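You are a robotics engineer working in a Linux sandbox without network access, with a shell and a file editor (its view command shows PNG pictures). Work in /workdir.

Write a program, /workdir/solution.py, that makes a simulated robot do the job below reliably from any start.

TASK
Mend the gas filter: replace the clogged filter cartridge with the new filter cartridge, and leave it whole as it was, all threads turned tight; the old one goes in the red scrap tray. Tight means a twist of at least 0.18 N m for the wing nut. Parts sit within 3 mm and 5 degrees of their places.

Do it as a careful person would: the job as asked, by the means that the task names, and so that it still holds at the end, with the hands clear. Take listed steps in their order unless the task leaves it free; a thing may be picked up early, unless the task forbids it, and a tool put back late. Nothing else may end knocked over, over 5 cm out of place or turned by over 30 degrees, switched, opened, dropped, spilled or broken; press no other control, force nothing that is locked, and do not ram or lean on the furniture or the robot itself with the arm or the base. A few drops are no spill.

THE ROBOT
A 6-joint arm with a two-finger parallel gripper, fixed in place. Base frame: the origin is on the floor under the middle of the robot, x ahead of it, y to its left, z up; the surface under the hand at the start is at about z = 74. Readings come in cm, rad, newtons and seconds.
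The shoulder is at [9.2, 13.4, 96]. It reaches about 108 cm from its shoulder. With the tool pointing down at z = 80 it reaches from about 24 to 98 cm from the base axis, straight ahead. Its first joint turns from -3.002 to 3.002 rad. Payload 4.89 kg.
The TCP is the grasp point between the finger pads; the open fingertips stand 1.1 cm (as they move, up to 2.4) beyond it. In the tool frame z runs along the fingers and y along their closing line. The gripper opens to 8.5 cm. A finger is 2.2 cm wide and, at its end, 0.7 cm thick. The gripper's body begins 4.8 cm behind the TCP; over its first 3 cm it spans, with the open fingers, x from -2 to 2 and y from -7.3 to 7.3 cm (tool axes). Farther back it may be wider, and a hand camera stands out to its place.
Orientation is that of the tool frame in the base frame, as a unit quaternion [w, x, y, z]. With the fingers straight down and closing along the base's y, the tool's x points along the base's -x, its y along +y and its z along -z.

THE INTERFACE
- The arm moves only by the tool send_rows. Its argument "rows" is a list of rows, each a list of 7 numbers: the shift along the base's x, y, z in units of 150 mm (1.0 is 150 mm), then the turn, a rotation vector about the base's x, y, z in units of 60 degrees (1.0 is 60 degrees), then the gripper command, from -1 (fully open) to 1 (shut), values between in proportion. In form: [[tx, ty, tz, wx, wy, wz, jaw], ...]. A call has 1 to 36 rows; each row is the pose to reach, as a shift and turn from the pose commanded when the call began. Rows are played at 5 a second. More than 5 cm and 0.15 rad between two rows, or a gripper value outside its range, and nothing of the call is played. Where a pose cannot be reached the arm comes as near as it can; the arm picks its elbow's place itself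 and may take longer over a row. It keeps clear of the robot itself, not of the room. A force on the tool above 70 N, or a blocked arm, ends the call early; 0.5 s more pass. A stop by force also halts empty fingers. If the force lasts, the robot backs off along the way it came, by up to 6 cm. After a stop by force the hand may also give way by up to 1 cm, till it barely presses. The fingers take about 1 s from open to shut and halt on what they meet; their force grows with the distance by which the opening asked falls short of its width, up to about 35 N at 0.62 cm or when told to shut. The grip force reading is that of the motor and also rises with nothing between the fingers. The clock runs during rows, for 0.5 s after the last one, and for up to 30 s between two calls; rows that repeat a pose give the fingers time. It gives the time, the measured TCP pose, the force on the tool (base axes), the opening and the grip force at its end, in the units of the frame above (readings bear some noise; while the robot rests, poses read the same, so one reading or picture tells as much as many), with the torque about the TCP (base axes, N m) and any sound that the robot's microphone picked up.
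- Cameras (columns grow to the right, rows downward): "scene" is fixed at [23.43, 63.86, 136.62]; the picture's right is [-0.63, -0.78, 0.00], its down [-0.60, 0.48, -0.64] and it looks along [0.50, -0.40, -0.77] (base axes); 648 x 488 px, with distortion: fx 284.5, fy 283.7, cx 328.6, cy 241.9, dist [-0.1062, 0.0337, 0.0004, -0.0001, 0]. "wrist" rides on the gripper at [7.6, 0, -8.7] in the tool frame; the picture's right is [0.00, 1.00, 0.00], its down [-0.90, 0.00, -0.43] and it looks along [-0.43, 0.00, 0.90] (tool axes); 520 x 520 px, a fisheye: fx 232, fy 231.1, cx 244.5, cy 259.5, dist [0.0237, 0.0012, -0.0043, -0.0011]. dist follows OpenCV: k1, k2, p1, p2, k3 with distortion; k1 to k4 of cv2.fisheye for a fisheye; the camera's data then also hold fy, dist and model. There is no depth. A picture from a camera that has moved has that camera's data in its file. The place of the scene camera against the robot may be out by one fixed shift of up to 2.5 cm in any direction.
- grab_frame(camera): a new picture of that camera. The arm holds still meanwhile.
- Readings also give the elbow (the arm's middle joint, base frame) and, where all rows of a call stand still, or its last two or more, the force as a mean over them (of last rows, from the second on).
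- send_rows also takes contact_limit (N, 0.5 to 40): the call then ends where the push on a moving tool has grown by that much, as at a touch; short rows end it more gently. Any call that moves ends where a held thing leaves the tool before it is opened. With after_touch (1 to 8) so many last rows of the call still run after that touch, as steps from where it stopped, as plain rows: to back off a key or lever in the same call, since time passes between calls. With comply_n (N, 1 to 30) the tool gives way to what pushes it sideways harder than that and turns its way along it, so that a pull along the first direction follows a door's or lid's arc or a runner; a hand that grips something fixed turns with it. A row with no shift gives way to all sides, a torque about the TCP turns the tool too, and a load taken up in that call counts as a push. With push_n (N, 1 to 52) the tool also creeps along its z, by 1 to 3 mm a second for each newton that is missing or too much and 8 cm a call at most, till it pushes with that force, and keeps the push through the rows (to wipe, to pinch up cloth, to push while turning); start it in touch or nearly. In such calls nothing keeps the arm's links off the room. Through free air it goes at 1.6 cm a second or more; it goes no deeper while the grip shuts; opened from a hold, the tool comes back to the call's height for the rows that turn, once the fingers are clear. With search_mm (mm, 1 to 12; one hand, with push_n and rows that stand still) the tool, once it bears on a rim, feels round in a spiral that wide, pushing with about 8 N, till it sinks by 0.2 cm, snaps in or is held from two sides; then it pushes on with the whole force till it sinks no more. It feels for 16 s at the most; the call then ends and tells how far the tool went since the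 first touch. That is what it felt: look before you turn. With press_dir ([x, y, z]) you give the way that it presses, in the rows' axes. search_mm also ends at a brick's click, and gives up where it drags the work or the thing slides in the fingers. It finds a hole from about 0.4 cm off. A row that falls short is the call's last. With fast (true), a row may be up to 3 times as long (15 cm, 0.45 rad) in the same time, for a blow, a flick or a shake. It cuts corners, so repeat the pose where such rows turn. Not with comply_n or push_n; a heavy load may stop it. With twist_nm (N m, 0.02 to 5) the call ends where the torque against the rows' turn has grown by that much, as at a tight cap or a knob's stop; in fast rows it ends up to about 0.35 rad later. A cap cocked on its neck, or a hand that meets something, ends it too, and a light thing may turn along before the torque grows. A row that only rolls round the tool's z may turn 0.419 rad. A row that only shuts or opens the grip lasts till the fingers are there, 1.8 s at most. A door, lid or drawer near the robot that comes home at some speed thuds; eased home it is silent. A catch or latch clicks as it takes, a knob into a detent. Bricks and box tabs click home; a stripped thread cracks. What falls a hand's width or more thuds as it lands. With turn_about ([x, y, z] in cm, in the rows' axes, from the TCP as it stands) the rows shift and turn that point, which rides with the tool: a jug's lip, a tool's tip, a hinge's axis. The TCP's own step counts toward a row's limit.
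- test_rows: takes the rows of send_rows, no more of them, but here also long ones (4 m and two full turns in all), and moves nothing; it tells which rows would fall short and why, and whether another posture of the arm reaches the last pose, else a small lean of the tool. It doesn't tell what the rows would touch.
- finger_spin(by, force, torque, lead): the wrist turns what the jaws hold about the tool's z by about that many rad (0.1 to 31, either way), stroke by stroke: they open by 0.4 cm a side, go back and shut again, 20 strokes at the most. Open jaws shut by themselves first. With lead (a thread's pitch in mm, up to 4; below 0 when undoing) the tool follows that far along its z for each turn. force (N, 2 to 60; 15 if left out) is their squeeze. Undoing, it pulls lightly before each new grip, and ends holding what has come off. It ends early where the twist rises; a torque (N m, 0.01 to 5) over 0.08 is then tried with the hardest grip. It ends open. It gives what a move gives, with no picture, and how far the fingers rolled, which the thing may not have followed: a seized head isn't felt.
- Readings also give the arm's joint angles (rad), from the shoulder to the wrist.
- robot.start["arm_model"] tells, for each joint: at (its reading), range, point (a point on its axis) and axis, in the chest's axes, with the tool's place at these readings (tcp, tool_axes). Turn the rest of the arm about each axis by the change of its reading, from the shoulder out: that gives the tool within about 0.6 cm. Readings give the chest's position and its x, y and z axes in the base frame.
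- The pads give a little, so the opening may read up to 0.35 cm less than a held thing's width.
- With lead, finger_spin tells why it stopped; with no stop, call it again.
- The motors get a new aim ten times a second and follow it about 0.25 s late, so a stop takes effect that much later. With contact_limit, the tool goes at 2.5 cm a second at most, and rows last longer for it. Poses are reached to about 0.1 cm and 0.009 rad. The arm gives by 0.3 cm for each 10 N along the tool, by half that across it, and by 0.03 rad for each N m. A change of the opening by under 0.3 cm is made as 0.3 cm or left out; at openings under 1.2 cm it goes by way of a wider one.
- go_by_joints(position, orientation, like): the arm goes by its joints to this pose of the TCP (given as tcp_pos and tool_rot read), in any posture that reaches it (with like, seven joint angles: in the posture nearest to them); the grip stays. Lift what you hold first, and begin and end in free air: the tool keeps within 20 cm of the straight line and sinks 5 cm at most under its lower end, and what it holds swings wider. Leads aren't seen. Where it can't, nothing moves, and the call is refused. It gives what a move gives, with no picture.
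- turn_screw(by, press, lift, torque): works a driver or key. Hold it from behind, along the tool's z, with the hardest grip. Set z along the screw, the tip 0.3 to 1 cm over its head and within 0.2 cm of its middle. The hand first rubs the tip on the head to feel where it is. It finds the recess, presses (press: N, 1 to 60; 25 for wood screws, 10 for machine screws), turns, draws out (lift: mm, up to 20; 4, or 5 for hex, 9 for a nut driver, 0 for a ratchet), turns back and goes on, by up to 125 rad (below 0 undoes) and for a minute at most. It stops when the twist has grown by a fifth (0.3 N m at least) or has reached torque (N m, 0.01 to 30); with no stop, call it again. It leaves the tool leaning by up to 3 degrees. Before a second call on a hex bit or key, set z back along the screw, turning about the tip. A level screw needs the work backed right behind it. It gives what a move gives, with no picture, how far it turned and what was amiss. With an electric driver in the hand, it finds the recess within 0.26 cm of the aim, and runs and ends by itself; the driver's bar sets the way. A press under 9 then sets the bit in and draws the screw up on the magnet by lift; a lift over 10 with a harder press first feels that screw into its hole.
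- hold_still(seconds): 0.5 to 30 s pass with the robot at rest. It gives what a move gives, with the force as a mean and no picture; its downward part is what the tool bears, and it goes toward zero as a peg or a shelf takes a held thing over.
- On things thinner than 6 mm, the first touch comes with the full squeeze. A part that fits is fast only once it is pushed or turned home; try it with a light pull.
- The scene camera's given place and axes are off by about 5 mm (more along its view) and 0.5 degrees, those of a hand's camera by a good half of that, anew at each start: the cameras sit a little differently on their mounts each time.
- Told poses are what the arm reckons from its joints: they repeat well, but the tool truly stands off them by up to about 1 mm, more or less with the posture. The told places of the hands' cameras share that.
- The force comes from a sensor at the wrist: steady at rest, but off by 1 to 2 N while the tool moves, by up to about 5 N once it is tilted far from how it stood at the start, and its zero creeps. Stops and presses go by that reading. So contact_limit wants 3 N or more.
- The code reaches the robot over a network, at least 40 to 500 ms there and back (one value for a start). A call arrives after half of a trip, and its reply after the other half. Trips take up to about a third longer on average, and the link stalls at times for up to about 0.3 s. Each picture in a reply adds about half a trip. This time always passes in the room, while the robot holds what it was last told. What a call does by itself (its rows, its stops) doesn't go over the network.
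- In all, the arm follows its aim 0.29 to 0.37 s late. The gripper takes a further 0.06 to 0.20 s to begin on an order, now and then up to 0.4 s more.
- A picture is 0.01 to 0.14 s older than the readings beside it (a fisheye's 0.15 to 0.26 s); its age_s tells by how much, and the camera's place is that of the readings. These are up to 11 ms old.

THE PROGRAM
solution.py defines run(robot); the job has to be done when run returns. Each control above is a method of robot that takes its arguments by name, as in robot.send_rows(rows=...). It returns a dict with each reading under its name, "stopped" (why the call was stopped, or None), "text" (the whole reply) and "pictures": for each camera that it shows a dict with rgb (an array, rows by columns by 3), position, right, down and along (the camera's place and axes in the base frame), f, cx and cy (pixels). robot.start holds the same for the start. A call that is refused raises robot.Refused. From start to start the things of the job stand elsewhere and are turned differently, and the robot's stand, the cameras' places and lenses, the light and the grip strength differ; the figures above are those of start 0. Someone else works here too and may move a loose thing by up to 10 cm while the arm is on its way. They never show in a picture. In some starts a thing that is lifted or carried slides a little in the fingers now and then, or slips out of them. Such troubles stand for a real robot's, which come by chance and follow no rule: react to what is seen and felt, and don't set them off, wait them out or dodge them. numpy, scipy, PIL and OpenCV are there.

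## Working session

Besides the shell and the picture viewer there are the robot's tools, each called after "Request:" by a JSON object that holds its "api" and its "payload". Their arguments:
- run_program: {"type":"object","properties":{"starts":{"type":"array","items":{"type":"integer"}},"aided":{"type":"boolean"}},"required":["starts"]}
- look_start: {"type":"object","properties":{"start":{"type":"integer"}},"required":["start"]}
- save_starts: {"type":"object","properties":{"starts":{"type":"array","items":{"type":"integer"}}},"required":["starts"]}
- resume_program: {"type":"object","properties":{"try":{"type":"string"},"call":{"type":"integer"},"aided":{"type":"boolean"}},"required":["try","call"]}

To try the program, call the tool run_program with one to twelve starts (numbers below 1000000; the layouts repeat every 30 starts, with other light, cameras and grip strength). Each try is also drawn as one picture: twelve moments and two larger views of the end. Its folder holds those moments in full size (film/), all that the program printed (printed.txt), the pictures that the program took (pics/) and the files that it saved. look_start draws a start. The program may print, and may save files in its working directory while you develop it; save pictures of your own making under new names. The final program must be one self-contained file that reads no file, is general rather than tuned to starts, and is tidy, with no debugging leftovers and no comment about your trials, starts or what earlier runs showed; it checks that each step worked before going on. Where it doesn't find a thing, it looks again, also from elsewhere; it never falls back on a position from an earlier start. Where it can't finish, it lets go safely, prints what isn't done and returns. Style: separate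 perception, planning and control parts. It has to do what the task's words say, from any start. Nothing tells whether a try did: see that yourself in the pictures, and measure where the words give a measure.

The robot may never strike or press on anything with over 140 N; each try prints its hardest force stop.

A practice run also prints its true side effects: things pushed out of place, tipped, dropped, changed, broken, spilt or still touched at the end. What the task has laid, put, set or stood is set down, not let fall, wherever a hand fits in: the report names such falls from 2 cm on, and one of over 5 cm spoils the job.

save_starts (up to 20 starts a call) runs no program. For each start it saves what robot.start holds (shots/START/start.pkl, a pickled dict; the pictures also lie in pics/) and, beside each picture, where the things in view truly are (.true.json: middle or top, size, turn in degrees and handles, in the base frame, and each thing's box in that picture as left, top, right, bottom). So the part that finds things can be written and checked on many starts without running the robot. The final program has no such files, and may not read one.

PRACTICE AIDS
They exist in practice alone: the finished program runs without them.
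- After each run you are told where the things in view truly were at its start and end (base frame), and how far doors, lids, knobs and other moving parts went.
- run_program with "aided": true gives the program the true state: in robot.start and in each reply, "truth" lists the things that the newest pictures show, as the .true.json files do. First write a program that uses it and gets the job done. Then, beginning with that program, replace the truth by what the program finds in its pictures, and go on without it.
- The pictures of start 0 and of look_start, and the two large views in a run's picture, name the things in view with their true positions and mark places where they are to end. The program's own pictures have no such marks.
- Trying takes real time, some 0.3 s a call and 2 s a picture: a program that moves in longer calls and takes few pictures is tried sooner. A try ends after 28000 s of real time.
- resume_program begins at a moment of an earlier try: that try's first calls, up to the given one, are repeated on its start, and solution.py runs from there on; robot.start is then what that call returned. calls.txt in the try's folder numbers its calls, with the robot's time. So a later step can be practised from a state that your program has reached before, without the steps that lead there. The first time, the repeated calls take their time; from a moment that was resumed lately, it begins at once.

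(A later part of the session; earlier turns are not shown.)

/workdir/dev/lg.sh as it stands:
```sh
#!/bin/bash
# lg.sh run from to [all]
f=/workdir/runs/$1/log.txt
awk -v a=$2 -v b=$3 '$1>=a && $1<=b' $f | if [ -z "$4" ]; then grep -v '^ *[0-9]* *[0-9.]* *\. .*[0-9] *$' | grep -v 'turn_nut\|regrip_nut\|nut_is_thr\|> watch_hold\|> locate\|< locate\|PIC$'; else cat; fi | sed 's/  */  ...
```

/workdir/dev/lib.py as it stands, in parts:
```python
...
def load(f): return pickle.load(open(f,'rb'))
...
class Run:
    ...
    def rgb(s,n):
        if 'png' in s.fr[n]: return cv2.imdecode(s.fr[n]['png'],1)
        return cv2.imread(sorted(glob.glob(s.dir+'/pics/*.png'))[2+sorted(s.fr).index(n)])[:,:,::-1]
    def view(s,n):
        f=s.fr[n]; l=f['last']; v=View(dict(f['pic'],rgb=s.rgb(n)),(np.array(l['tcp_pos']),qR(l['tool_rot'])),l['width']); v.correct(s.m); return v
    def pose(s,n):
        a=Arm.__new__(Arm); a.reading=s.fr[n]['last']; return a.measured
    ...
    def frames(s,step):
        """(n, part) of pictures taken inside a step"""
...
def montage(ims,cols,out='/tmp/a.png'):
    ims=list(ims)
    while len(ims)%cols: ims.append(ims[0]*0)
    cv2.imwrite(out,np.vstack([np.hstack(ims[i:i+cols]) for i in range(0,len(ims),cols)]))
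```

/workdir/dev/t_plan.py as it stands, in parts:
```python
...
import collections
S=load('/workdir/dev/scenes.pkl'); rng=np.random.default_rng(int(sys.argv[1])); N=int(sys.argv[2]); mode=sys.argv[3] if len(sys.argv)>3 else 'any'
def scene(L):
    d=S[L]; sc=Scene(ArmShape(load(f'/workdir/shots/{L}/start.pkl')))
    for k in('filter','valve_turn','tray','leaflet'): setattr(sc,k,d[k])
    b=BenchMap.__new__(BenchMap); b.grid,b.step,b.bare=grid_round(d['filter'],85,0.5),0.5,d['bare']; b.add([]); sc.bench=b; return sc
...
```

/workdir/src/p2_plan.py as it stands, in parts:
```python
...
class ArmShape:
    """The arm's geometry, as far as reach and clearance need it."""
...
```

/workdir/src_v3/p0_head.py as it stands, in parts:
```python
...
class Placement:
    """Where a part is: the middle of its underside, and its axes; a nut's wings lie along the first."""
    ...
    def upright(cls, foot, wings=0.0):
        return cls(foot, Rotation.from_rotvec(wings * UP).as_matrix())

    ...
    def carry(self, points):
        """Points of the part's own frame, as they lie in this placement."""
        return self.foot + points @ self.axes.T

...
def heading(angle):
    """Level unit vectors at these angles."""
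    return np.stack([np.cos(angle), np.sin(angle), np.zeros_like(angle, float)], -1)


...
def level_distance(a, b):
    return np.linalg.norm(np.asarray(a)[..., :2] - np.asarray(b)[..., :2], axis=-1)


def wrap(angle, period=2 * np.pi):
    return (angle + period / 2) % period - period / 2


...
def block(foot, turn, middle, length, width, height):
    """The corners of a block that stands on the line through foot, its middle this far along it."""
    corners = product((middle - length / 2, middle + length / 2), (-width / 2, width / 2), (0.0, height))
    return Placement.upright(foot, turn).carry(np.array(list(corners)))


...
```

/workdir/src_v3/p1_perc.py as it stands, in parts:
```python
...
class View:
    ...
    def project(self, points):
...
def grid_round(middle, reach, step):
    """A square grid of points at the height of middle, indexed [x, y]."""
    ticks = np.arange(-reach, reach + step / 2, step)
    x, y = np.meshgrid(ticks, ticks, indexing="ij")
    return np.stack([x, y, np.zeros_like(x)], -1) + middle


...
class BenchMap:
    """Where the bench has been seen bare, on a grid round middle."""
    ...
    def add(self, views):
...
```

```bash
cd /workdir; cat > dev/t_leaf.py <<'P'
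from lib import *
seen=set()
for d in sorted(glob.glob('/workdir/runs/0[23]*')):
    if not os.path.exists(d+'/frames.pkl'): continue
    n=d.split('/')[-1]; s=int(n.split('start')[1])
    if s in seen or n[:3] in('020','021'): continue
    seen.add(s)
    R=Run(n); txt='\n'.join(R.log); lf=re.findall(r'= find_leaflet \((.*?)\) -> (\S.*) \d+\.\ds',txt)
    if not lf: continue
    l=[float(x) for x in re.findall(r'-?\d+\.\d+',lf[0][1])]
    t=next((t for f in R.fr.values() for t in f['truth'] or [] if t['name']=='filter leaflet'),None)
    if t is None or not l: print(n,l,t); continue
    b=np.radians(t['yaw']+90); foot=np.array(t['centre'])-19.3/2*heading(b); e=np.array(l[:3])-foot
    print(n,s%30,t['centre'][:2],t['yaw'],'err along %.1f side %.1f ang %.0f'%(e@heading(b),e@heading(b+np.pi/2),np.degrees(wrap(l[3]-b))), '<<<' if abs(e@heading(b))>2 or abs(np.degrees(wrap(l[3]-b)))>6 or abs(e@heading(b+np.pi/2))>2.5 else '')
P
dev/py dev/t_leaf.py
```

```text
022_start60 0 [76.2, 52.5] -79.0 err along -0.2 side -0.1 ang 1 
022_start61 1 [97.5, -27.4] -100.0 err along 0.5 side 0.2 ang -2 
022_start62 2 [84.4, 51.1] -82.0 err along -0.5 side 0.5 ang 1 
022_start63 3 [80.5, 57.2] -96.0 err along 0.5 side 0.8 ang 0 
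022_start64 4 [78.2, 61.5] -90.0 err along 0.0 side 0.0 ang 3 
022_start65 5 [78.2, 45.7] -101.0 err along -0.4 side 0.3 ang 2 
022_start66 6 [84.5, 44.1] -100.0 err along -0.6 side 0.3 ang 1 
022_start67 7 [87.1, 61.9] -110.0 err along 0.0 side -1.5 ang -1 
022_start68 8 [91.5, 69.2] -90.0 err along -0.4 side -1.2 ang 0 
022_start69 9 [81.7, 31.1] -92.0 err along 0.5 side -0.4 ang 2 
022_start70 10 [92.0, 45.7] -100.0 err along -0.2 side -0.4 ang 1 
022_start71 11 [55.9, -86.9] 163.0 err along -0.2 side -0.7 ang 2 
023_start72 12 [76.4, 61.4] -73.0 err along -0.4 side 0.8 ang 1 
023_start73 13 [71.6, -85.5] 168.0 err along -0.2 side -1.9 ang -0 
023_start74 14 [91.3, 47.6] -93.0 err along -0.5 side -0.4 ang 3 
023_start75 15 [85.5, 39.6] -91.0 err along -0.3 side 0.4 ang 1 
023_start76 16 [96.8, 48.8] -76.0 err along -0.3 side 0.4 ang 1 
023_start77 17 [88.7, 50.8] -97.0 err along 0.4 side -0.1 ang 1 
023_start78 18 [66.9, -89.5] -172.0 err along -0.4 side 1.3 ang -2 
023_start79 19 [79.3, 49.5] -75.0 err along -0.2 side 0.4 ang -0 
023_start80 20 [85.5, 39.1] -78.0 err along 0.3 side -0.5 ang 0 
023_start81 21 [83.0, 40.9] -75.0 err along -0.1 side 0.3 ang -0 
023_start82 22 [89.3, 39.3] -100.0 err along -0.2 side 0.8 ang -2 
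023_start83 23 [96.5, 67.6] -93.0 err along -0.0 side -5.1 ang 3 <<<
024_start84 24 [79.4, 52.0] -78.0 err along -0.5 side -0.2 ang 0 
024_start85 25 [79.1, 32.2] -81.0 err along 0.1 side -0.3 ang 0 
024_start86 26 [82.8, 43.8] -97.0 err along -0.7 side -0.5 ang 1 
024_start87 27 [88.6, 44.2] -109.0 err along 0.1 side 0.5 ang 1 
024_start88 [] {'name': 'filter leaflet', 'centre': [83.8, -31.2, 87.3], 'size': [42.0, 19.3, 26.5], 'yaw': -82.0, 'tilt': 0, 'foot_top_z': [74.0, 100.5]}
024_start89 29 [87.0, 56.7] -85.0 err along 0.0 side 0.4 ang 1 
024_start90 0 [76.2, 52.5] -79.0 err along -0.1 side -0.2 ang 1 
024_start91 1 [97.5, -27.4] -100.0 err along -0.4 side 0.3 ang -2 
024_start92 2 [84.4, 51.1] -82.0 err along 0.2 side 0.6 ang 1 
024_start93 3 [80.6, 57.2] -96.0 err along -0.4 side -0.5 ang 0 
024_start94 4 [78.2, 61.5] -90.0 err along 0.0 side 0.2 ang 3 
024_start95 5 [78.2, 45.7] -101.0 err along -0.5 side 0.3 ang 2 
025_start1 1 [97.5, -27.4] -100.0 err along -0.6 side 0.7 ang -2 
025_start11 11 [55.9, -86.9] 163.0 err along -0.3 side 0.2 ang 2 
025_start13 13 [71.6, -85.5] 168.0 err along -0.0 side -2.9 ang -0 <<<
025_start18 18 [66.9, -89.5] -172.0 err along -0.3 side 0.3 ang 1 
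025_start20 20 [85.5, 39.1] -78.0 err along 0.4 side -0.1 ang 0 
025_start22 22 [89.3, 39.3] -100.0 err along -0.4 side 1.0 ang -2 
025_start23 23 [96.5, 67.6] -93.0 err along 0.1 side -4.5 ang 3 <<<
025_start28 28 [83.8, -31.2] -82.0 err along 0.4 side -0.5 ang 1 
025_start6 6 [84.5, 44.1] -100.0 err along -0.2 side -0.0 ang 1 
025_start8 8 [91.5, 69.2] -90.0 err along -0.6 side -0.3 ang 0 
034_start2 2 [84.4, 51.2] -82.0 err along -0.4 side -0.1 ang 1 
034_start235 25 [79.1, 32.2] -81.0 err along -0.0 side 0.2 ang 0 
034_start3 3 [80.5, 57.2] -96.0 err along -0.1 side -0.7 ang 0 
034_start4 4 [78.2, 61.5] -90.0 err along -0.4 side 0.8 ang 0 
034_start7 7 [87.1, 61.9] -110.0 err along -0.7 side -0.6 ang -1 
035_start236 26 [82.8, 43.8] -97.0 err along 0.4 side 0.3 ang 1 
035_start237 27 [88.6, 44.2] -109.0 err along -0.0 side -0.5 ang 1 
035_start238 28 [83.8, -31.2] -82.0 err along 0.4 side -0.6 ang 1 
035_start239 29 [87.0, 56.7] -85.0 err along -0.1 side -0.0 ang 1 
035_start240 0 [76.2, 52.6] -79.0 err along -0.4 side 0.5 ang 1 
038_start25 25 [79.1, 32.2] -81.0 err along 0.3 side -0.1 ang -3 
038_start5 5 [78.2, 45.7] -101.0 err along -0.2 side 0.3 ang 2 
038_start9 9 [81.7, 31.1] -92.0 err along -0.5 side -0.7 ang 2 
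```

```bash
cd /workdir; for f in runs/02[0-5]_*/log.txt runs/03*/log.txt; do awk -v f=$f '/> fetch/{p=$4; k=1} k&&/ \. 3 \[/{print f,p,$0; k=0}' $f; done | sed 's/runs.//; s/.log.txt//; s/  */ /g' | cut -c1-150
```

```text
020_start11 fetch 267 531.8 . 3 [52.93, -54.87, 76.42] y-58 F [-1.84, -0.87, 4.16] T -0.04 w 3.74 g 19.7 
020_start11 fetch 292 590.7 . 3 [59.49, -28.38, 76.47] y-59 F [-1.41, -1.13, 3.85] T 0.02 w 3.63 g 22.1 
020_start11 fetch 461 947.6 . 3 [42.27, -64.06, 81.1] y-29 F [0.6, -0.18, 2.27] T -0.01 w 3.94 g 0.0 
020_start11 fetch 509 1047.2 . 3 [16.97, -89.9, 88.09] y10 F [0.2, 0.02, 1.14] T -0.01 w 5.03 g 0.0 
020_start11 fetch 522 1072.8 . 3 [15.98, -102.84, 78.92] y-39 F [0.24, -0.62, 0.48] T 0.01 w 3.82 g 0.0 
020_start11 fetch 572 1174.2 . 3 [3.09, -53.3, 93.99] y-95 F [0.94, -0.08, 1.44] T -0.01 w 2.65 g 0.1 
020_start11 fetch 645 1327.5 . 3 [4.08, -51.53, 89.97] y-39 F [0.1, -1.11, 0.49] T 0.0 w 2.54 g 0.0 
020_start11 fetch 665 1367.6 . 3 [7.6, -56.03, 100.25] y50 F [0.2, -0.13, 1.88] T -0.01 w 2.65 g 0.2 
020_start11 fetch 683 1402.2 . 3 [34.15, -62.36, 98.51] y37 F [0.53, 0.05, 1.38] T -0.01 w 4.91 g 0.0 
020_start11 fetch 706 1451.6 . 3 [40.24, -70.18, 90.48] y101 F [0.16, 0.04, 0.87] T -0.01 w 2.65 g 0.0 
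020_start11 fetch 727 1485.7 . 3 [43.32, -63.12, 89.11] y-127 F [0.87, -0.3, 2.04] T -0.03 w 2.65 g 0.0 
020_start11 fetch 854 1722.9 . 3 [-1.71, -84.25, 91.48] y-193 F [0.66, 0.01, 1.05] T 0.01 w 2.65 g 0.0 
020_start11 fetch 875 1764.4 . 3 [-2.33, -81.28, 89.93] y-227 F [-0.22, -0.06, 0.25] T 0.03 w 3.63 g 0.0 
020_start11 fetch 917 1835.0 . 3 [-3.67, -76.07, 94.98] y-160 F [0.27, 0.17, 1.67] T -0.01 w 2.54 g 0.0 
020_start11 fetch 935 1862.7 . 3 [-0.64, -78.85, 95.74] y-100 F [0.28, 0.5, 1.06] T -0.04 w 6.04 g 0.1 
020_start11 fetch 952 1897.0 . 3 [3.31, -84.03, 86.09] y22 F [0.17, -0.41, 1.29] T 0.02 w 2.65 g 0.2 
020_start11 fetch 978 1949.8 . 3 [-5.83, -80.9, 94.44] y-207 F [0.65, 0.05, 0.75] T -0.01 w 2.54 g 0.0 
020_start11 fetch 998 1984.0 . 3 [1.14, -85.07, 82.52] y67 F [0.46, -0.45, 1.24] T -0.03 w 2.61 g 0.1 
020_start11 fetch 1019 2028.1 . 3 [4.26, -79.55, 81.0] y82 F [-0.66, -0.1, 0.8] T 0.03 w 2.54 g 0.0 
020_start11 fetch 1040 2073.4 . 3 [11.01, -76.04, 81.31] y-141 F [-0.2, -0.78, 1.01] T -0.06 w 2.61 g 0.2 
020_start11 fetch 1060 2105.1 . 3 [-7.7, -49.58, 87.14] y61 F [-0.08, 0.17, 0.83] T 0.0 w 2.61 g 0.0 
020_start11 fetch 1110 2175.4 . 3 [-17.0, -67.97, 70.6] y-128 F [0.59, 0.67, 1.23] T -0.03 w 2.54 g 0.0 
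020_start11 fetch 1153 2241.8 . 3 [28.26, -67.94, 86.75] y-137 F [0.39, 0.57, 0.77] T -0.05 w 8.5 g 0.1 
020_start13 fetch 136 260.2 . 3 [49.35, -57.85, 76.3] y-27 F [-0.72, 0.73, 4.23] T -0.01 w 4.39 g 23.6 
020_start13 fetch 162 324.0 . 3 [71.96, -38.7, 76.53] y-167 F [-0.03, 1.24, 2.9] T 0.07 w 4.39 g 24.0 
020_start13 fetch 248 515.7 . 3 [59.97, -64.54, 84.3] y-45 F [-0.39, 0.18, 0.88] T 0.02 w 3.68 g 23.9 
020_start13 fetch 327 691.1 . 3 [7.26, -93.64, 83.74] y-83 F [-0.22, 1.03, 1.13] T 0.04 w 1.77 g 0.0 
020_start13 fetch 420 892.6 . 3 [18.41, -95.46, 83.22] y-119 F [-0.54, 0.37, 0.09] T 0.06 w 1.77 g 0.0 
020_start18 fetch 129 240.3 . 3 [59.96, -57.93, 76.41] y-99 F [-2.49, 0.06, 3.07] T 0.08 w 4.39 g 35.9 
020_start18 fetch 258 509.0 . 3 [44.11, -59.75, 76.75] y-34 F [0.35, 2.23, 4.78] T -0.05 w 3.67 g 33.6 
020_start18 fetch 511 1026.0 . 3 [13.72, -99.94, 78.15] y-64 F [-1.17, 0.8, -0.98] T -0.02 w 1.09 g 25.4 
020_start18 fetch 688 1418.1 . 3 [26.35, -52.24, 76.99] y-102 F [-1.41, 0.55, 0.25] T 0.02 w 1.84 g 0.1 
020_start18 fetch 798 1640.7 . 3 [24.47, -58.25, 82.94] y45 F [-0.53, 1.56, -0.62] T -0.02 w 8.53 g 0.1 
020_start18 fetch 923 1906.5 . 3 [27.24, -57.69, 84.07] y-117 F [0.74, 2.14, -0.99] T -0.01 w 4.15 g 0.1 
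020_start18 fetch 1051 2177.8 . 3 [28.06, -57.72, 76.87] y-214 F [-0.71, 0.9, -0.07] T 0.04 w 1.8 g 0.2 
020_start18 fetch 1131 2337.9 . 3 [43.04, -70.74, 78.63] y-246 F [-0.32, 1.05, 0.19] T 0.02 w 1.8 g 0.1 
020_start18 fetch 1150 2363.3 . 3 [39.36, -47.48, 80.77] y-253 F [-1.23, 0.6, -1.13] T -0.03 w 1.77 g 0.1 
020_start19 fetch 131 280.0 . 3 [31.2, 43.95, 76.45] y48 F [-0.46, -1.88, 3.69] T 0.2 w 4.4 g 39.1 
020_start19 fetch 215 484.5 . 3 [66.71, 43.75, 76.46] y8 F [-0.44, -0.72, 1.55] T 0.03 w 2.96 g 38.9 
020_start19 fetch 317 721.6 . 3 [49.98, 37.83, 76.54] y11 F [0.01, -1.75, -0.15] T 0.0 w 3.76 g 39.3 
020_start19 fetch 607 1389.5 . 3 [38.95, 48.29, 76.47] y4 F [-0.58, -1.67, 4.12] T 0.08 w 4.32 g 37.7 
020_start20 fetch 351 675.0 . 3 [61.31, 21.08, 79.36] y46 F [1.44, -1.15, 4.47] T 0.0 w 2.59 g 1.3 
020_start20 fetch 414 800.5 . 3 [90.03, -5.61, 83.95] y26 F [0.64, 0.11, 0.58] T -0.02 w 8.29 g 0.1 
020_start20 fetch 444 863.6 . 3 [94.36, -13.32, 84.3] y-50 F [0.45, 0.33, 0.22] T -0.03 w 7.71 g 0.0 
020_start20 fetch 461 895.6 . 3 [97.12, -7.65, 84.14] y-73 F [0.32, 0.3, -0.07] T -0.01 w 6.59 g 0.1 
020_start20 fetch 478 927.6 . 3 [96.17, -4.73, 84.26] y-40 F [0.74, 0.22, 0.2] T -0.03 w 8.24 g 0.1 
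020_start20 fetch 484 940.8 . 3 [95.83, -28.38, 78.6] y-10 F [0.71, 0.46, 0.62] T -0.04 w 2.64 g 0.0 
020_start20 fetch 506 982.9 . 3 [95.11, -2.89, 84.16] y-69 F [0.57, 0.19, 0.05] T -0.01 w 6.53 g 0.1 
020_start20 fetch 541 1053.7 . 3 [89.36, -1.46, 79.69] y-41 F [0.07, -0.09, 0.83] T 0.0 w 5.15 g 21.5 
020_start20 fetch 589 1160.2 . 3 [37.47, 39.03, 79.84] y108 F [0.64, 0.28, 0.54] T -0.01 w 2.64 g 0.0 
020_start20 fetch 710 1394.0 . 3 [37.91, 44.03, 84.18] y107 F [0.67, 0.33, 0.22] T -0.02 w 6.59 g 0.0 
020_start20 fetch 739 1454.3 . 3 [36.6, 43.21, 80.12] y-24 F [0.91, 0.64, 0.42] T -0.01 w 2.59 g 0.5 
020_start20 fetch 761 1493.1 . 3 [34.39, 46.91, 83.55] y130 F [0.84, 0.38, 0.69] T 0.02 w 6.48 g 0.1 
020_start20 fetch 790 1546.7 . 3 [33.53, 49.25, 83.98] y113 F [0.9, 0.54, 0.12] T -0.02 w 6.64 g 0.0 
020_start20 fetch 825 1611.7 . 3 [33.2, 49.22, 83.73] y-62 F [0.82, 0.36, 0.89] T 0.04 w 6.56 g 0.1 
020_start20 fetch 855 1670.2 . 3 [32.93, 49.17, 83.49] y186 F [0.58, -0.06, 0.71] T 0.04 w 6.53 g 0.0 
020_start20 fetch 871 1704.2 . 3 [23.34, 41.69, 76.62] y121 F [3.28, 1.17, 5.78] T 0.03 w 2.72 g 2.3 
020_start20 fetch 892 1748.5 . 3 [23.43, 41.06, 76.83] y-48 F [1.14, 1.04, 5.1] T 0.07 w 2.64 g 0.7 
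020_start20 fetch 1016 2008.9 . 3 [21.3, 40.57, 83.52] y69 F [1.62, 0.67, -0.05] T -0.01 w 8.51 g 0.1 
020_start22 fetch 130 233.7 . 3 [57.81, 45.08, 86.55] y57 F [0.67, -0.93, 2.34] T 0.01 w 4.35 g 23.2 
020_start22 fetch 180 334.1 . 3 [48.79, 49.04, 76.46] y-96 F [-0.94, 0.45, 3.56] T 0.08 w 4.4 g 22.9 
020_start22 fetch 342 652.7 . 3 [48.67, 33.62, 76.9] y-5 F [-0.69, -0.93, 0.09] T -0.03 w 3.73 g 23.0 
020_start22 fetch 419 797.7 . 3 [58.51, 54.63, 76.42] y-75 F [-0.5, -0.65, 1.9] T 0.0 w 3.67 g 22.6 
020_start22 fetch 444 855.8 . 3 [32.65, 50.61, 76.58] y103 F [1.91, -0.94, 3.59] T 0.02 w 3.65 g 23.3 
020_start22 fetch 576 1115.7 . 3 [65.27, 40.72, 76.39] y3 F [-0.64, -0.1, 2.73] T -0.01 w 2.97 g 23.5 
020_start22 fetch 616 1204.0 . 3 [65.08, 40.72, 76.56] y172 F [-0.36, 1.27, 2.93] T -0.03 w 3.0 g 22.3 
020_start22 fetch 687 1336.8 . 3 [51.85, 54.07, 77.03] y8 F [-0.05, -0.3, 0.58] T -0.01 w 5.4 g 22.6 
020_start22 fetch 824 1606.1 . 3 [25.61, -7.46, 91.4] y-142 F [0.06, 0.14, 0.54] T -0.02 w 4.13 g 0.1 
020_start22 fetch 906 1767.6 . 3 [90.31, -12.89, 91.22] y-65 F [1.34, 0.94, 2.63] T -0.17 w 4.24 g 0.1 
020_start22 fetch 928 1810.1 . 3 [85.26, 6.67, 89.35] y-172 F [-1.31, -1.46, 0.29] T 0.01 w 4.24 g 0.0 
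020_start22 fetch 943 1843.9 . 3 [86.23, 3.66, 98.08] y-183 F [0.33, 0.02, 1.18] T -0.05 w 4.13 g 0.1 
020_start22 fetch 983 1923.7 . 3 [65.35, 4.78, 101.64] y-63 F [-0.06, 0.78, 2.5] T -0.1 w 4.13 g 0.1 
020_start22 fetch 1004 1966.2 . 3 [69.62, 0.94, 104.27] y-94 F [-0.8, -0.37, 0.94] T 0.03 w 6.64 g 0.1 
020_start24 fetch 119 240.2 . 3 [53.01, 49.49, 86.42] y3 F [-0.87, 1.82, 3.43] T 0.04 w 4.36 g 33.0 
020_start24 fetch 280 601.5 . 3 [46.88, 53.0, 76.34] y-27 F [-0.07, 0.56, 0.42] T 0.0 w 3.74 g 33.3 
020_start24 fetch 305 660.8 . 3 [36.18, 62.68, 76.53] y-27 F [-0.51, 1.17, 2.14] T 0.01 w 3.64 g 31.1 
020_start24 fetch 467 1016.7 . 3 [42.18, 35.93, 76.93] y45 F [-0.07, -0.32, 0.03] T 0.03 w 5.29 g 33.6 
020_start24 fetch 494 1082.4 . 3 [39.53, 63.44, 76.78] y17 F [-0.14, -0.39, -0.32] T 0.02 w 5.29 g 33.1 
020_start26 fetch 119 227.7 . 3 [52.64, 50.11, 86.35] y1 F [0.17, -0.57, 1.54] T -0.02 w 4.36 g 41.0 
020_start26 fetch 293 582.7 . 3 [38.83, 28.98, 76.44] y163 F [-0.77, -0.82, 1.34] T -0.04 w 5.37 g 42.6 
020_start26 fetch 350 703.5 . 3 [48.12, 43.33, 77.01] y134 F [-1.79, -1.03, 1.69] T -0.09 w 3.76 g 42.7 
020_start26 fetch 453 909.0 . 3 [39.15, 52.64, 76.39] y147 F [0.71, -0.22, 3.5] T 0.01 w 2.99 g 42.2 
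020_start26 fetch 507 1022.8 . 3 [48.58, 56.81, 77.1] y-113 F [0.41, -0.52, 0.98] T 0.0 w 3.67 g 39.4 
022_start68 fetch 274 584.7 . 3 [61.54, 41.32, 76.95] y38 F [-0.68, -1.02, -1.3] T 0.04 w 5.37 g 38.8 
022_start68 fetch 300 660.0 . 3 [51.9, 44.19, 76.42] y25 F [-0.32, -1.26, -1.23] T 0.05 w 5.29 g 38.7 
023_start75 fetch 125 270.2 . 3 [50.45, 44.31, 76.43] y11 F [-0.18, -0.04, 4.01] T 0.01 w 4.4 g 31.9 
023_start77 fetch 201 419.9 . 3 [61.06, 39.83, 76.58] y173 F [0.27, 0.03, 0.56] T 0.04 w 3.67 g 38.5 
023_start77 fetch 256 546.9 . 3 [61.99, 46.75, 76.52] y183 F [0.11, -0.51, 0.35] T 0.03 w 3.81 g 39.9 
025_start1 fetch 253 592.3 . 3 [65.62, -37.88, 76.81] y-76 F [-1.64, 0.58, 3.6] T 0.01 w 1.76 g 0.0 STOP stopped in row 2: the held thing left the too
025_start1 fetch 524 1247.4 . 3 [74.89, -33.64, 76.78] y-71 F [-0.84, 0.71, 1.36] T 0.02 w 0.28 g 26.7 
025_start1 fetch 635 1517.8 . 3 [69.07, -36.68, 76.85] y39 F [-0.15, -0.76, 4.23] T -0.12 w 1.83 g 0.8 
025_start1 fetch 864 2085.7 . 3 [69.95, -41.96, 76.79] y12 F [0.2, 0.14, 3.93] T 0.01 w 1.81 g 0.1 
025_start11 fetch 192 380.6 . 3 [33.51, -54.63, 76.69] y-135 F [-0.81, 1.28, 6.21] T -0.01 w 3.78 g 18.4 
025_start11 fetch 309 609.8 . 3 [53.1, -51.81, 77.01] y-93 F [0.44, -0.12, 0.51] T -0.01 w 5.34 g 24.0 
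025_start13 fetch 209 424.4 . 3 [47.17, -57.97, 76.58] y-54 F [-0.09, 0.05, 0.36] T 0.02 w 3.75 g 23.8 
025_start13 fetch 341 693.1 . 3 [59.91, -63.97, 82.46] y-59 F [-1.12, -0.04, 0.93] T 0.01 w 5.36 g 24.1 
025_start18 fetch 306 589.1 . 3 [67.18, -42.19, 76.63] y75 F [0.58, 1.74, 1.15] T 0.04 w 5.3 g 35.7 
025_start20 fetch 242 458.4 . 3 [57.43, 34.32, 76.56] y95 F [0.35, -0.16, 0.72] T 0.02 w 3.71 g 24.6 
025_start20 fetch 358 683.6 . 3 [51.89, 50.61, 76.42] y5 F [0.47, 0.14, 1.2] T -0.01 w 5.36 g 24.8 
025_start20 fetch 424 820.4 . 3 [48.1, 38.37, 76.25] y-72 F [-0.93, -0.68, 6.57] T -0.05 w 4.4 g 24.6 
025_start22 fetch 239 438.7 . 3 [54.95, 31.93, 83.72] y85 F [-0.05, 0.02, -0.25] T -0.01 w 5.05 g 0.1 
025_start22 fetch 320 601.7 . 3 [58.93, 60.3, 76.54] y-86 F [-0.91, 0.1, 4.44] T 0.04 w 3.65 g 22.6 
025_start22 fetch 394 750.4 . 3 [61.72, 36.18, 76.58] y114 F [0.36, 0.01, 3.03] T 0.0 w 2.92 g 22.6 
025_start23 fetch 168 310.6 . 3 [85.98, 20.56, 76.99] y18 F [0.48, 0.0, 0.5] T 0.01 w 5.33 g 29.7 
025_start23 fetch 192 367.7 . 3 [68.54, 43.88, 83.79] y-39 F [0.56, -0.21, 1.06] T -0.02 w 6.65 g 0.1 
025_start23 fetch 314 608.9 . 3 [60.49, 48.24, 76.49] y12 F [-0.15, 0.05, 0.9] T 0.01 w 3.79 g 29.7 
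025_start23 fetch 487 934.4 . 3 [68.18, 31.95, 77.03] y16 F [-0.45, 0.69, 0.99] T 0.02 w 5.4 g 30.0 
025_start28 fetch 184 427.4 . 3 [48.98, -30.09, 76.42] y3 F [-1.56, -0.59, 3.43] T 0.04 w 4.35 g 19.5 
025_start28 fetch 255 608.6 . 3 [54.91, -14.71, 76.95] y-24 F [0.03, -1.46, -1.75] T 0.05 w 5.37 g 20.3 
025_start28 fetch 281 686.7 . 3 [55.08, -10.5, 76.81] y-52 F [0.35, -1.25, -1.54] T 0.02 w 5.28 g 20.0 
025_start6 fetch 243 452.0 . 3 [41.93, 26.61, 76.9] y45 F [-1.02, 0.5, 3.98] T 0.0 w 3.71 g 23.1 
025_start8 fetch 162 375.1 . 3 [67.51, 51.18, 76.54] y118 F [0.34, 0.06, 0.61] T -0.01 w 3.76 g 38.6 
034_start2 fetch 312 710.9 . 3 [52.57, 50.12, 76.34] y6 F [-0.34, -1.07, 3.94] T 0.0 w 4.36 g 24.6 
035_start238 fetch 309 557.5 . 3 [34.89, 18.08, 83.49] y-79 F [-0.45, -0.05, -0.68] T -0.02 w 8.53 g 0.0 
038_start25 fetch 137 297.7 . 3 [28.21, 7.45, 76.61] y60 F [-0.82, 0.19, 3.77] T -0.01 w 4.35 g 39.9 STOP stopped in row 1: the force on the tool pass
038_start25 fetch 158 355.3 . 3 [27.86, 7.01, 76.66] y-29 F [-0.97, 0.24, 1.84] T -0.04 w 1.79 g 40.9 
038_start25 fetch 227 531.6 . 3 [29.25, 13.21, 76.61] y5 F [-1.5, 0.64, -1.91] T 0.05 w 5.31 g 40.7 
038_start28 fetch 182 428.9 . 3 [33.34, -19.47, 76.74] y-214 F [0.09, 0.04, 1.21] T 0.03 w 5.28 g 19.5 
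038_start5 fetch 130 263.7 . 3 [28.23, 8.0, 76.44] y62 F [0.38, 0.09, 4.59] T -0.01 w 4.37 g 24.4 
038_start5 fetch 199 434.0 . 3 [28.78, 12.71, 76.71] y9 F [-1.62, 1.77, 0.22] T 0.25 w 5.29 g 24.8 
038_start9 fetch 137 256.3 . 3 [25.63, 12.45, 76.54] y73 F [-1.9, 0.59, 6.91] T -0.03 w 4.37 g 28.4 STOP stopped in row 2: the force on the tool passe
038_start9 fetch 158 302.1 . 3 [25.73, 12.23, 76.68] y-17 F [-1.06, 1.81, 1.61] T 0.05 w 0.65 g 0.4 
038_start9 fetch 203 390.8 . 3 [51.05, 49.79, 76.48] y72 F [-1.88, -0.15, 4.45] T 0.03 w 4.37 g 27.2 
038_start9 fetch 272 544.4 . 3 [30.2, 11.81, 76.34] y5 F [-1.84, 1.92, 3.22] T 0.27 w 5.28 g 27.9 
038_start9 fetch 296 601.8 . 3 [29.87, 20.43, 76.34] y8 F [-1.56, 2.2, 3.23] T 0.27 w 5.33 g 28.0 
```

```bash
cd /workdir; cat > dev/t_moved.py <<'P'
from lib import *
for d in sorted(sum((glob.glob('/workdir/runs/'+a+'*') for a in sys.argv[1:]),[])):
    if not os.path.exists(d+'/frames.pkl'): continue
    R=Run(d.split('/')[-1]); last={}
    for n,f in sorted(R.fr.items()):
        for t in f['truth'] or []:
            if t['name'] in('wing nut','filter bowl','swarf catcher ring','clogged filter cartridge'): continue
            if t['name']=='new filter cartridge' and any(k==n0 for n0,p in R.frames('take_hold') if p=='new' for k in range(n+1)): continue
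            o=last.get(t['name']); 
            if o and (level_distance(o[1]['centre'],t['centre'])>0.6): print(R.name,t['name'],o[0],o[1]['centre'],o[1]['yaw'],'->',n,t['centre'],t['yaw'],'clock',f['last']['clock'],'tcp',f['last']['tcp_pos'])
            last[t['name']]=(n,t)
P
dev/py dev/t_moved.py 022 023 024 025 034 035 037 038; grep -h find_leaflet runs/034_start88/log.txt
```

```text
   7  12.7   = find_leaflet (V3,V5,V7) -> ([74.35 -31.95 74.00],0.10) 0.7sTraceback (most recent call last):
  File "/workdir/dev/t_moved.py", line 10, in <module>
    if o and (level_distance(o[1]['centre'],t['centre'])>0.6): print(R.name,t['name'],o[0],o[1]['centre'],o[1]['yaw'],'->',n,t['centre'],t['yaw'],'clock',f['last']['clock'],'tcp',f['last']['tcp_pos'])
                             ~~~~^^^^^^^^^^
KeyError: 'centre'
```

```bash
cd /workdir; sed -i "s/            if t\['name'\] in('wing nut'/            if 'centre' not in t or t['name'] in('wing nut'/" dev/t_moved.py; dev/py dev/t_moved.py 022 023 024 025 034 035 037 038
```

```text
022_start69 new filter cartridge 154 [41.0, 39.6, 76.2] -108.0 -> 156 [38.3, 46.0, 76.2] -111.0 clock 282.5 tcp [41.06, 39.86, 83.49]
023_start76 new filter cartridge 161 [52.1, 50.8, 76.2] 102.0 -> 163 [50.7, 57.9, 76.2] 102.0 clock 325.5 tcp [51.62, 51.04, 83.5]
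025_start1 red scrap tray 242 [69.0, -35.6, 75.5] -73.0 -> 258 [70.1, -35.4, 75.5] -74.0 clock 601.2 tcp [67.98, -36.32, 93.97]
034_start3 new filter cartridge 154 [61.2, 56.8, 76.2] 87.0 -> 156 [66.4, 58.1, 76.2] 86.0 clock 328.2 tcp [61.32, 56.19, 83.56]
038_start9 filter leaflet 594 [81.7, 31.0, 87.3] -92.0 -> 596 [93.6, 31.0, 89.1] -117.0 clock 1189.3 tcp [91.15, 14.43, 99.87]
038_start9 filter leaflet 596 [93.6, 31.0, 89.1] -117.0 -> 622 [92.1, 30.4, 87.3] -111.0 clock 1242.9 tcp [85.55, -5.61, 93.95]
038_start9 filter leaflet 626 [92.1, 30.4, 87.3] -111.0 -> 628 [91.9, 31.4, 87.3] -111.0 clock 1254.5 tcp [94.56, 8.93, 86.96]
```

```bash
cd /workdir; dev/lg.sh 038_start9 583 600 a | cut -c1-170; cat > dev/t17.py <<'P'
from lib import *
R=Run('038_start9')
for n in (585,587,589,592,594,596,598,600,622,624,626,628):
    t=[t for t in R.fr[n]['truth'] if t['name']=='filter leaflet']; print(n,R.pose(n),[(x['centre'],x['yaw'],x['tilt']) for x in t])
ims=[cv2.resize(R.rgb(n)[:,:,::-1],(400,400)) for n in (589,592,594,596,626,628)]; montage(ims,3)
P
dev/py dev/t17.py
```

```text
 583 1152.5 PIC
 583 1152.5 > confirm clogged V579 [47.01 23.56 74.41]
 583 1152.5 = refine_standing V579 clogged -> ([46.92 23.69 74.41],0.77)
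 583 1152.5 < confirm Pl([46.92 23.69 74.41] w0)
 583 1152.5 = fit_silhouette (V579,V581,V583) bowl -> (Pl([52.78 23.73 74.00] w0),0.30)
 583 1152.5 < examine (Pl([52.78 23.73 74.00] w0),0.54)
 584 1158.6 . 25 [35.24 82.77 93.96] y-42 F [-0.72 -0.22 0.14] T -0.01 w 8.52 g 0.0 
 585 1158.6 PIC
 586 1163.1 . 18 [32.08 81.96 93.99] y72 F [-0.06 -0.03 -0.25] T -0.01 w 8.52 g 0.0 
 587 1163.1 PIC
 588 1167.5 . 18 [30.06 84.45 93.99] y187 F [-0.24 -0.19 -0.14] T 0.0 w 8.52 g 0.0 
 589 1167.5 PIC
 589 1167.5 = likely_spots (V585,V587,V589) bowl -> ()
 590 1176.0 . 36 [91.66 8.74 96.49] y122 F [-0.3 0.0 0.3] T 0.0 w 8.52 g 0.1 
 591 1177.3 . 3 [91.63 8.76 93.97] y122 F [-0.05 -0.04 -0.44] T 0.0 w 8.52 g 0.0 
 592 1177.3 PIC
 593 1184.5 . 31 [86.95 11.45 101.12] y8 F [-7.88 10.7 53.09] T 0.26 w 8.64 g 0.2 
 594 1184.5 PIC
 595 1189.3 . 18 [91.15 14.43 99.87] y-106 F [2.26 6.74 31.23] T 0.2 w 7.75 g 0.0 
 596 1189.3 PIC
 596 1189.3 = likely_spots (V592,V594,V596) bowl -> ()
 597 1195.3 . 24 [58.65 -5.68 93.99] y-123 F [0.14 -0.35 -0.23] T -0.01 w 8.52 g 0.0 
 598 1195.3 PIC
 599 1199.8 . 18 [54.1 -7.72 93.95] y-9 F [-0.28 -0.23 -0.32] T -0.02 w 8.52 g 0.0 
 600 1199.8 PIC
585 Pose(pos=array([35.24, 82.77, 93.96]), yaw=-0.740941758472691, lean=-0.004145406427813532) []
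587 Pose(pos=array([32.08, 81.96, 93.99]), yaw=1.2598042357562689, lean=-0.0019184292936066532) []
589 Pose(pos=array([30.06, 84.45, 93.99]), yaw=3.263684763372516, lean=-0.003993092855682885) []
592 Pose(pos=array([91.63,  8.76, 93.97]), yaw=2.131085905602702, lean=-0.0009681158714857615) [([81.7, 31.1, 87.3], -92.0, 0)]
594 Pose(pos=array([ 86.95,  11.45, 101.12]), yaw=0.14523709945356944, lean=0.031020343957241722) [([81.7, 31.0, 87.3], -92.0, 0)]
596 Pose(pos=array([91.15, 14.43, 99.87]), yaw=-1.8546346108954355, lean=-0.002400811664846958) [([93.6, 31.0, 89.1], -117.0, 9)]
598 Pose(pos=array([58.65, -5.68, 93.99]), yaw=-2.1561485687420854, lean=0.004470484327665122) []
600 Pose(pos=array([54.1 , -7.72, 93.95]), yaw=-0.15814484396850997, lean=-0.001993500976840063) []
622 Pose(pos=array([85.55, -5.61, 93.95]), yaw=-2.1060283961767032, lean=0.0002419562012051289) [([92.1, 30.4, 87.3], -111.0, 0)]
624 Pose(pos=array([81.07, -7.9 , 93.98]), yaw=-0.10401033995696152, lean=-0.00010392683513363862) [([92.1, 30.4, 87.3], -111.0, 0)]
626 Pose(pos=array([ 84.97, -11.01,  93.98]), yaw=1.8990009024786545, lean=-0.0) [([92.1, 30.4, 87.3], -111.0, 0)]
628 Pose(pos=array([94.56,  8.93, 86.96]), yaw=2.129338239076355, lean=-0.0017485137284190579) [([91.9, 31.4, 87.3], -111.0, 0)]
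```

View /tmp/a.png

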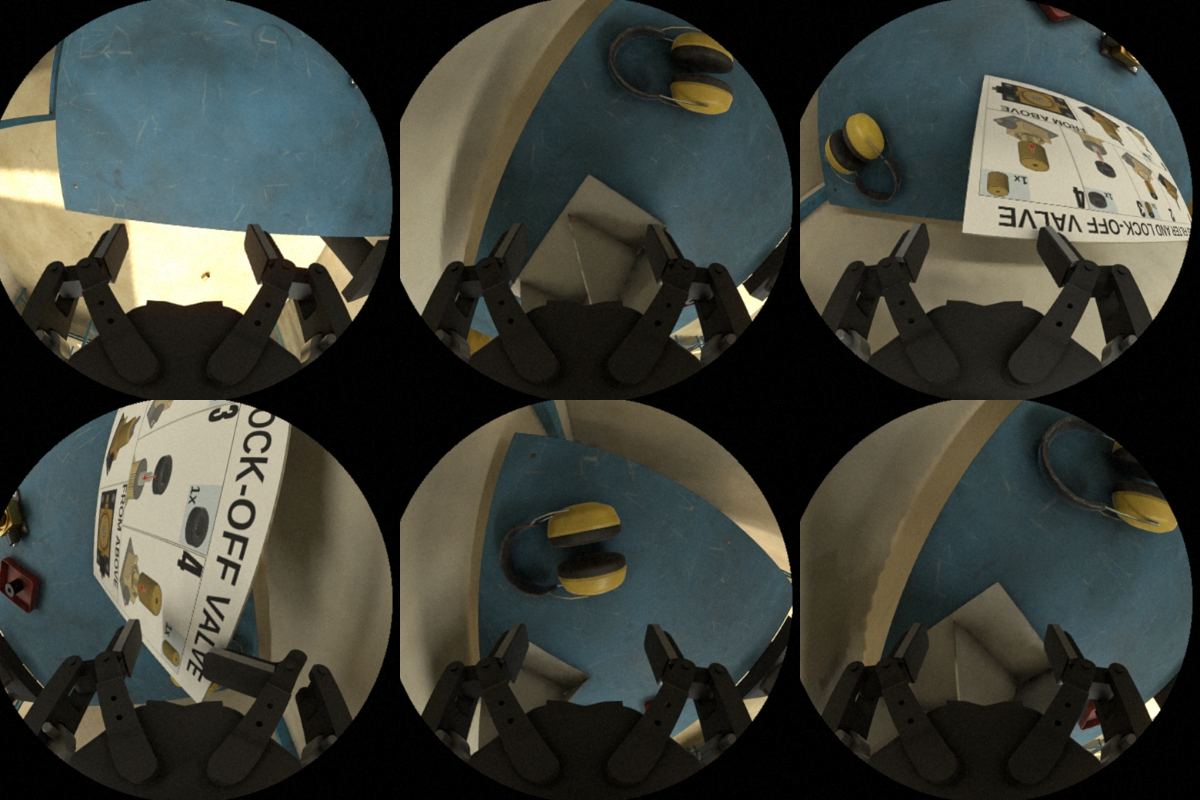

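```bash
cd /workdir; cat > dev/t18.py <<'P'
from lib import *
R=Run('038_start9'); ims=[]
b=np.radians(-2); c=np.array([81.7,31.1,74]); foot=c-19.3/2*heading(b); P=Placement.upright(foot,b)
def line(a,b_): return np.linspace(a,b_,25)
for n in (3,5,7,592,594,590+2):
    v=R.view(n); im=R.rgb(n)[:,:,::-1].copy(); im=cv2.resize(im,None,fx=1.5,fy=1.5)
    for ridge,col in ((9.65,(0,0,255)),(15.3,(0,255,0))):
        pts=np.concatenate([line([0,s*21,0],[ridge,s*21,26.5]) for s in(1,-1)]+[line([ridge,-21,26.5],[ridge,21,26.5])])
        for q in v.project(P.carry(pts)): cv2.circle(im,tuple(int(round(x)) for x in (q+.5)*1.5),1,col,-1)
    pts=np.concatenate([line([0,s*21,0],[19.3,s*21,0]) for s in(1,-1)]+[line([x,-21,0],[x,21,0]) for x in(0,19.3)])
    for q in v.project(P.carry(pts)): cv2.circle(im,tuple(int(round(x)) for x in (q+.5)*1.5),1,(255,0,255),-1)
    ims.append(im)
montage([ims[i] for i in (0,2,3,4)],2)
P
dev/py dev/t18.py
```

```text
(no output)
```

View /tmp/a.png

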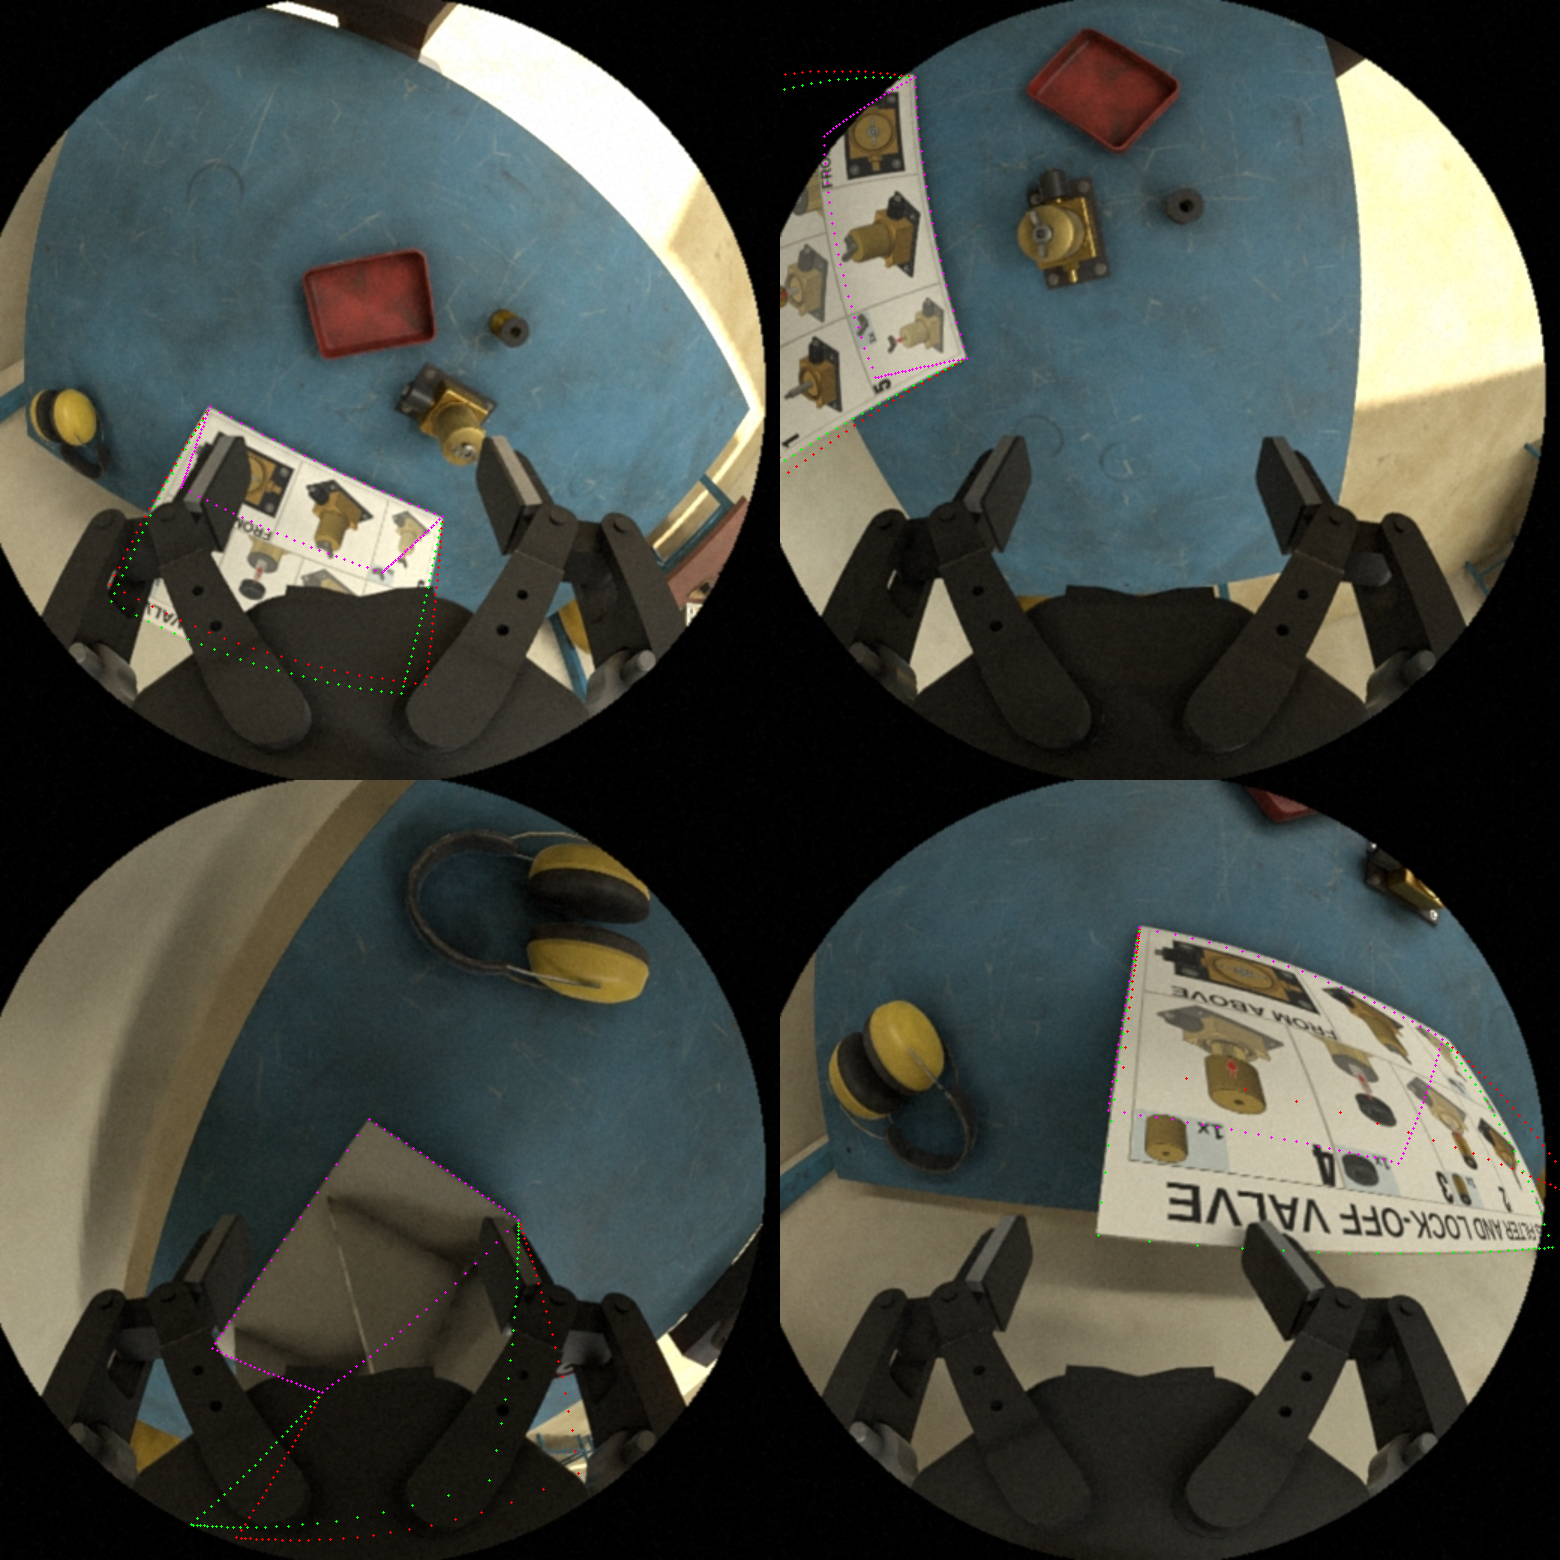

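```bash
cd /workdir; cat > dev/t19.py <<'P'
from lib import *
S=load('/workdir/dev/scenes.pkl'); ims=[]
for L in sorted(S):
    d=S[L]; sh=ArmShape(load(f'/workdir/shots/{L}/start.pkl'))
    b=BenchMap.__new__(BenchMap); b.grid,b.step,b.bare=grid_round(d['filter'],85,0.5),0.5,d['bare']; b.add([])
    im=np.zeros((260,260,3),np.uint8); px=lambda p:(int(130-p[1]),int(170-p[0]))
    for p in b.grid[b.bare>0][::3]:
        u,v=px(p)
        if 0<=u<260 and 0<=v<260: im[v,u]=(120,70,0)
    cv2.polylines(im,[np.array([px(p) for p in b.outline])],True,(0,255,0)); cv2.circle(im,px(sh.base),98,(200,200,200)); cv2.circle(im,px(sh.base),28,(200,200,200)); cv2.circle(im,px(d['filter']),3,(0,255,255),-1)
    if d['leaflet']: cv2.polylines(im,[np.array([px(p) for p in block(*d['leaflet'],9.65,19.3,42,0)[[0,2,6,4]]])],True,(255,255,255))
    cv2.putText(im,str(L),(3,14),0,0.5,(0,255,0),1); ims.append(im)
montage(ims,6)
P
dev/py dev/t19.py
```

```text
(no output)
```

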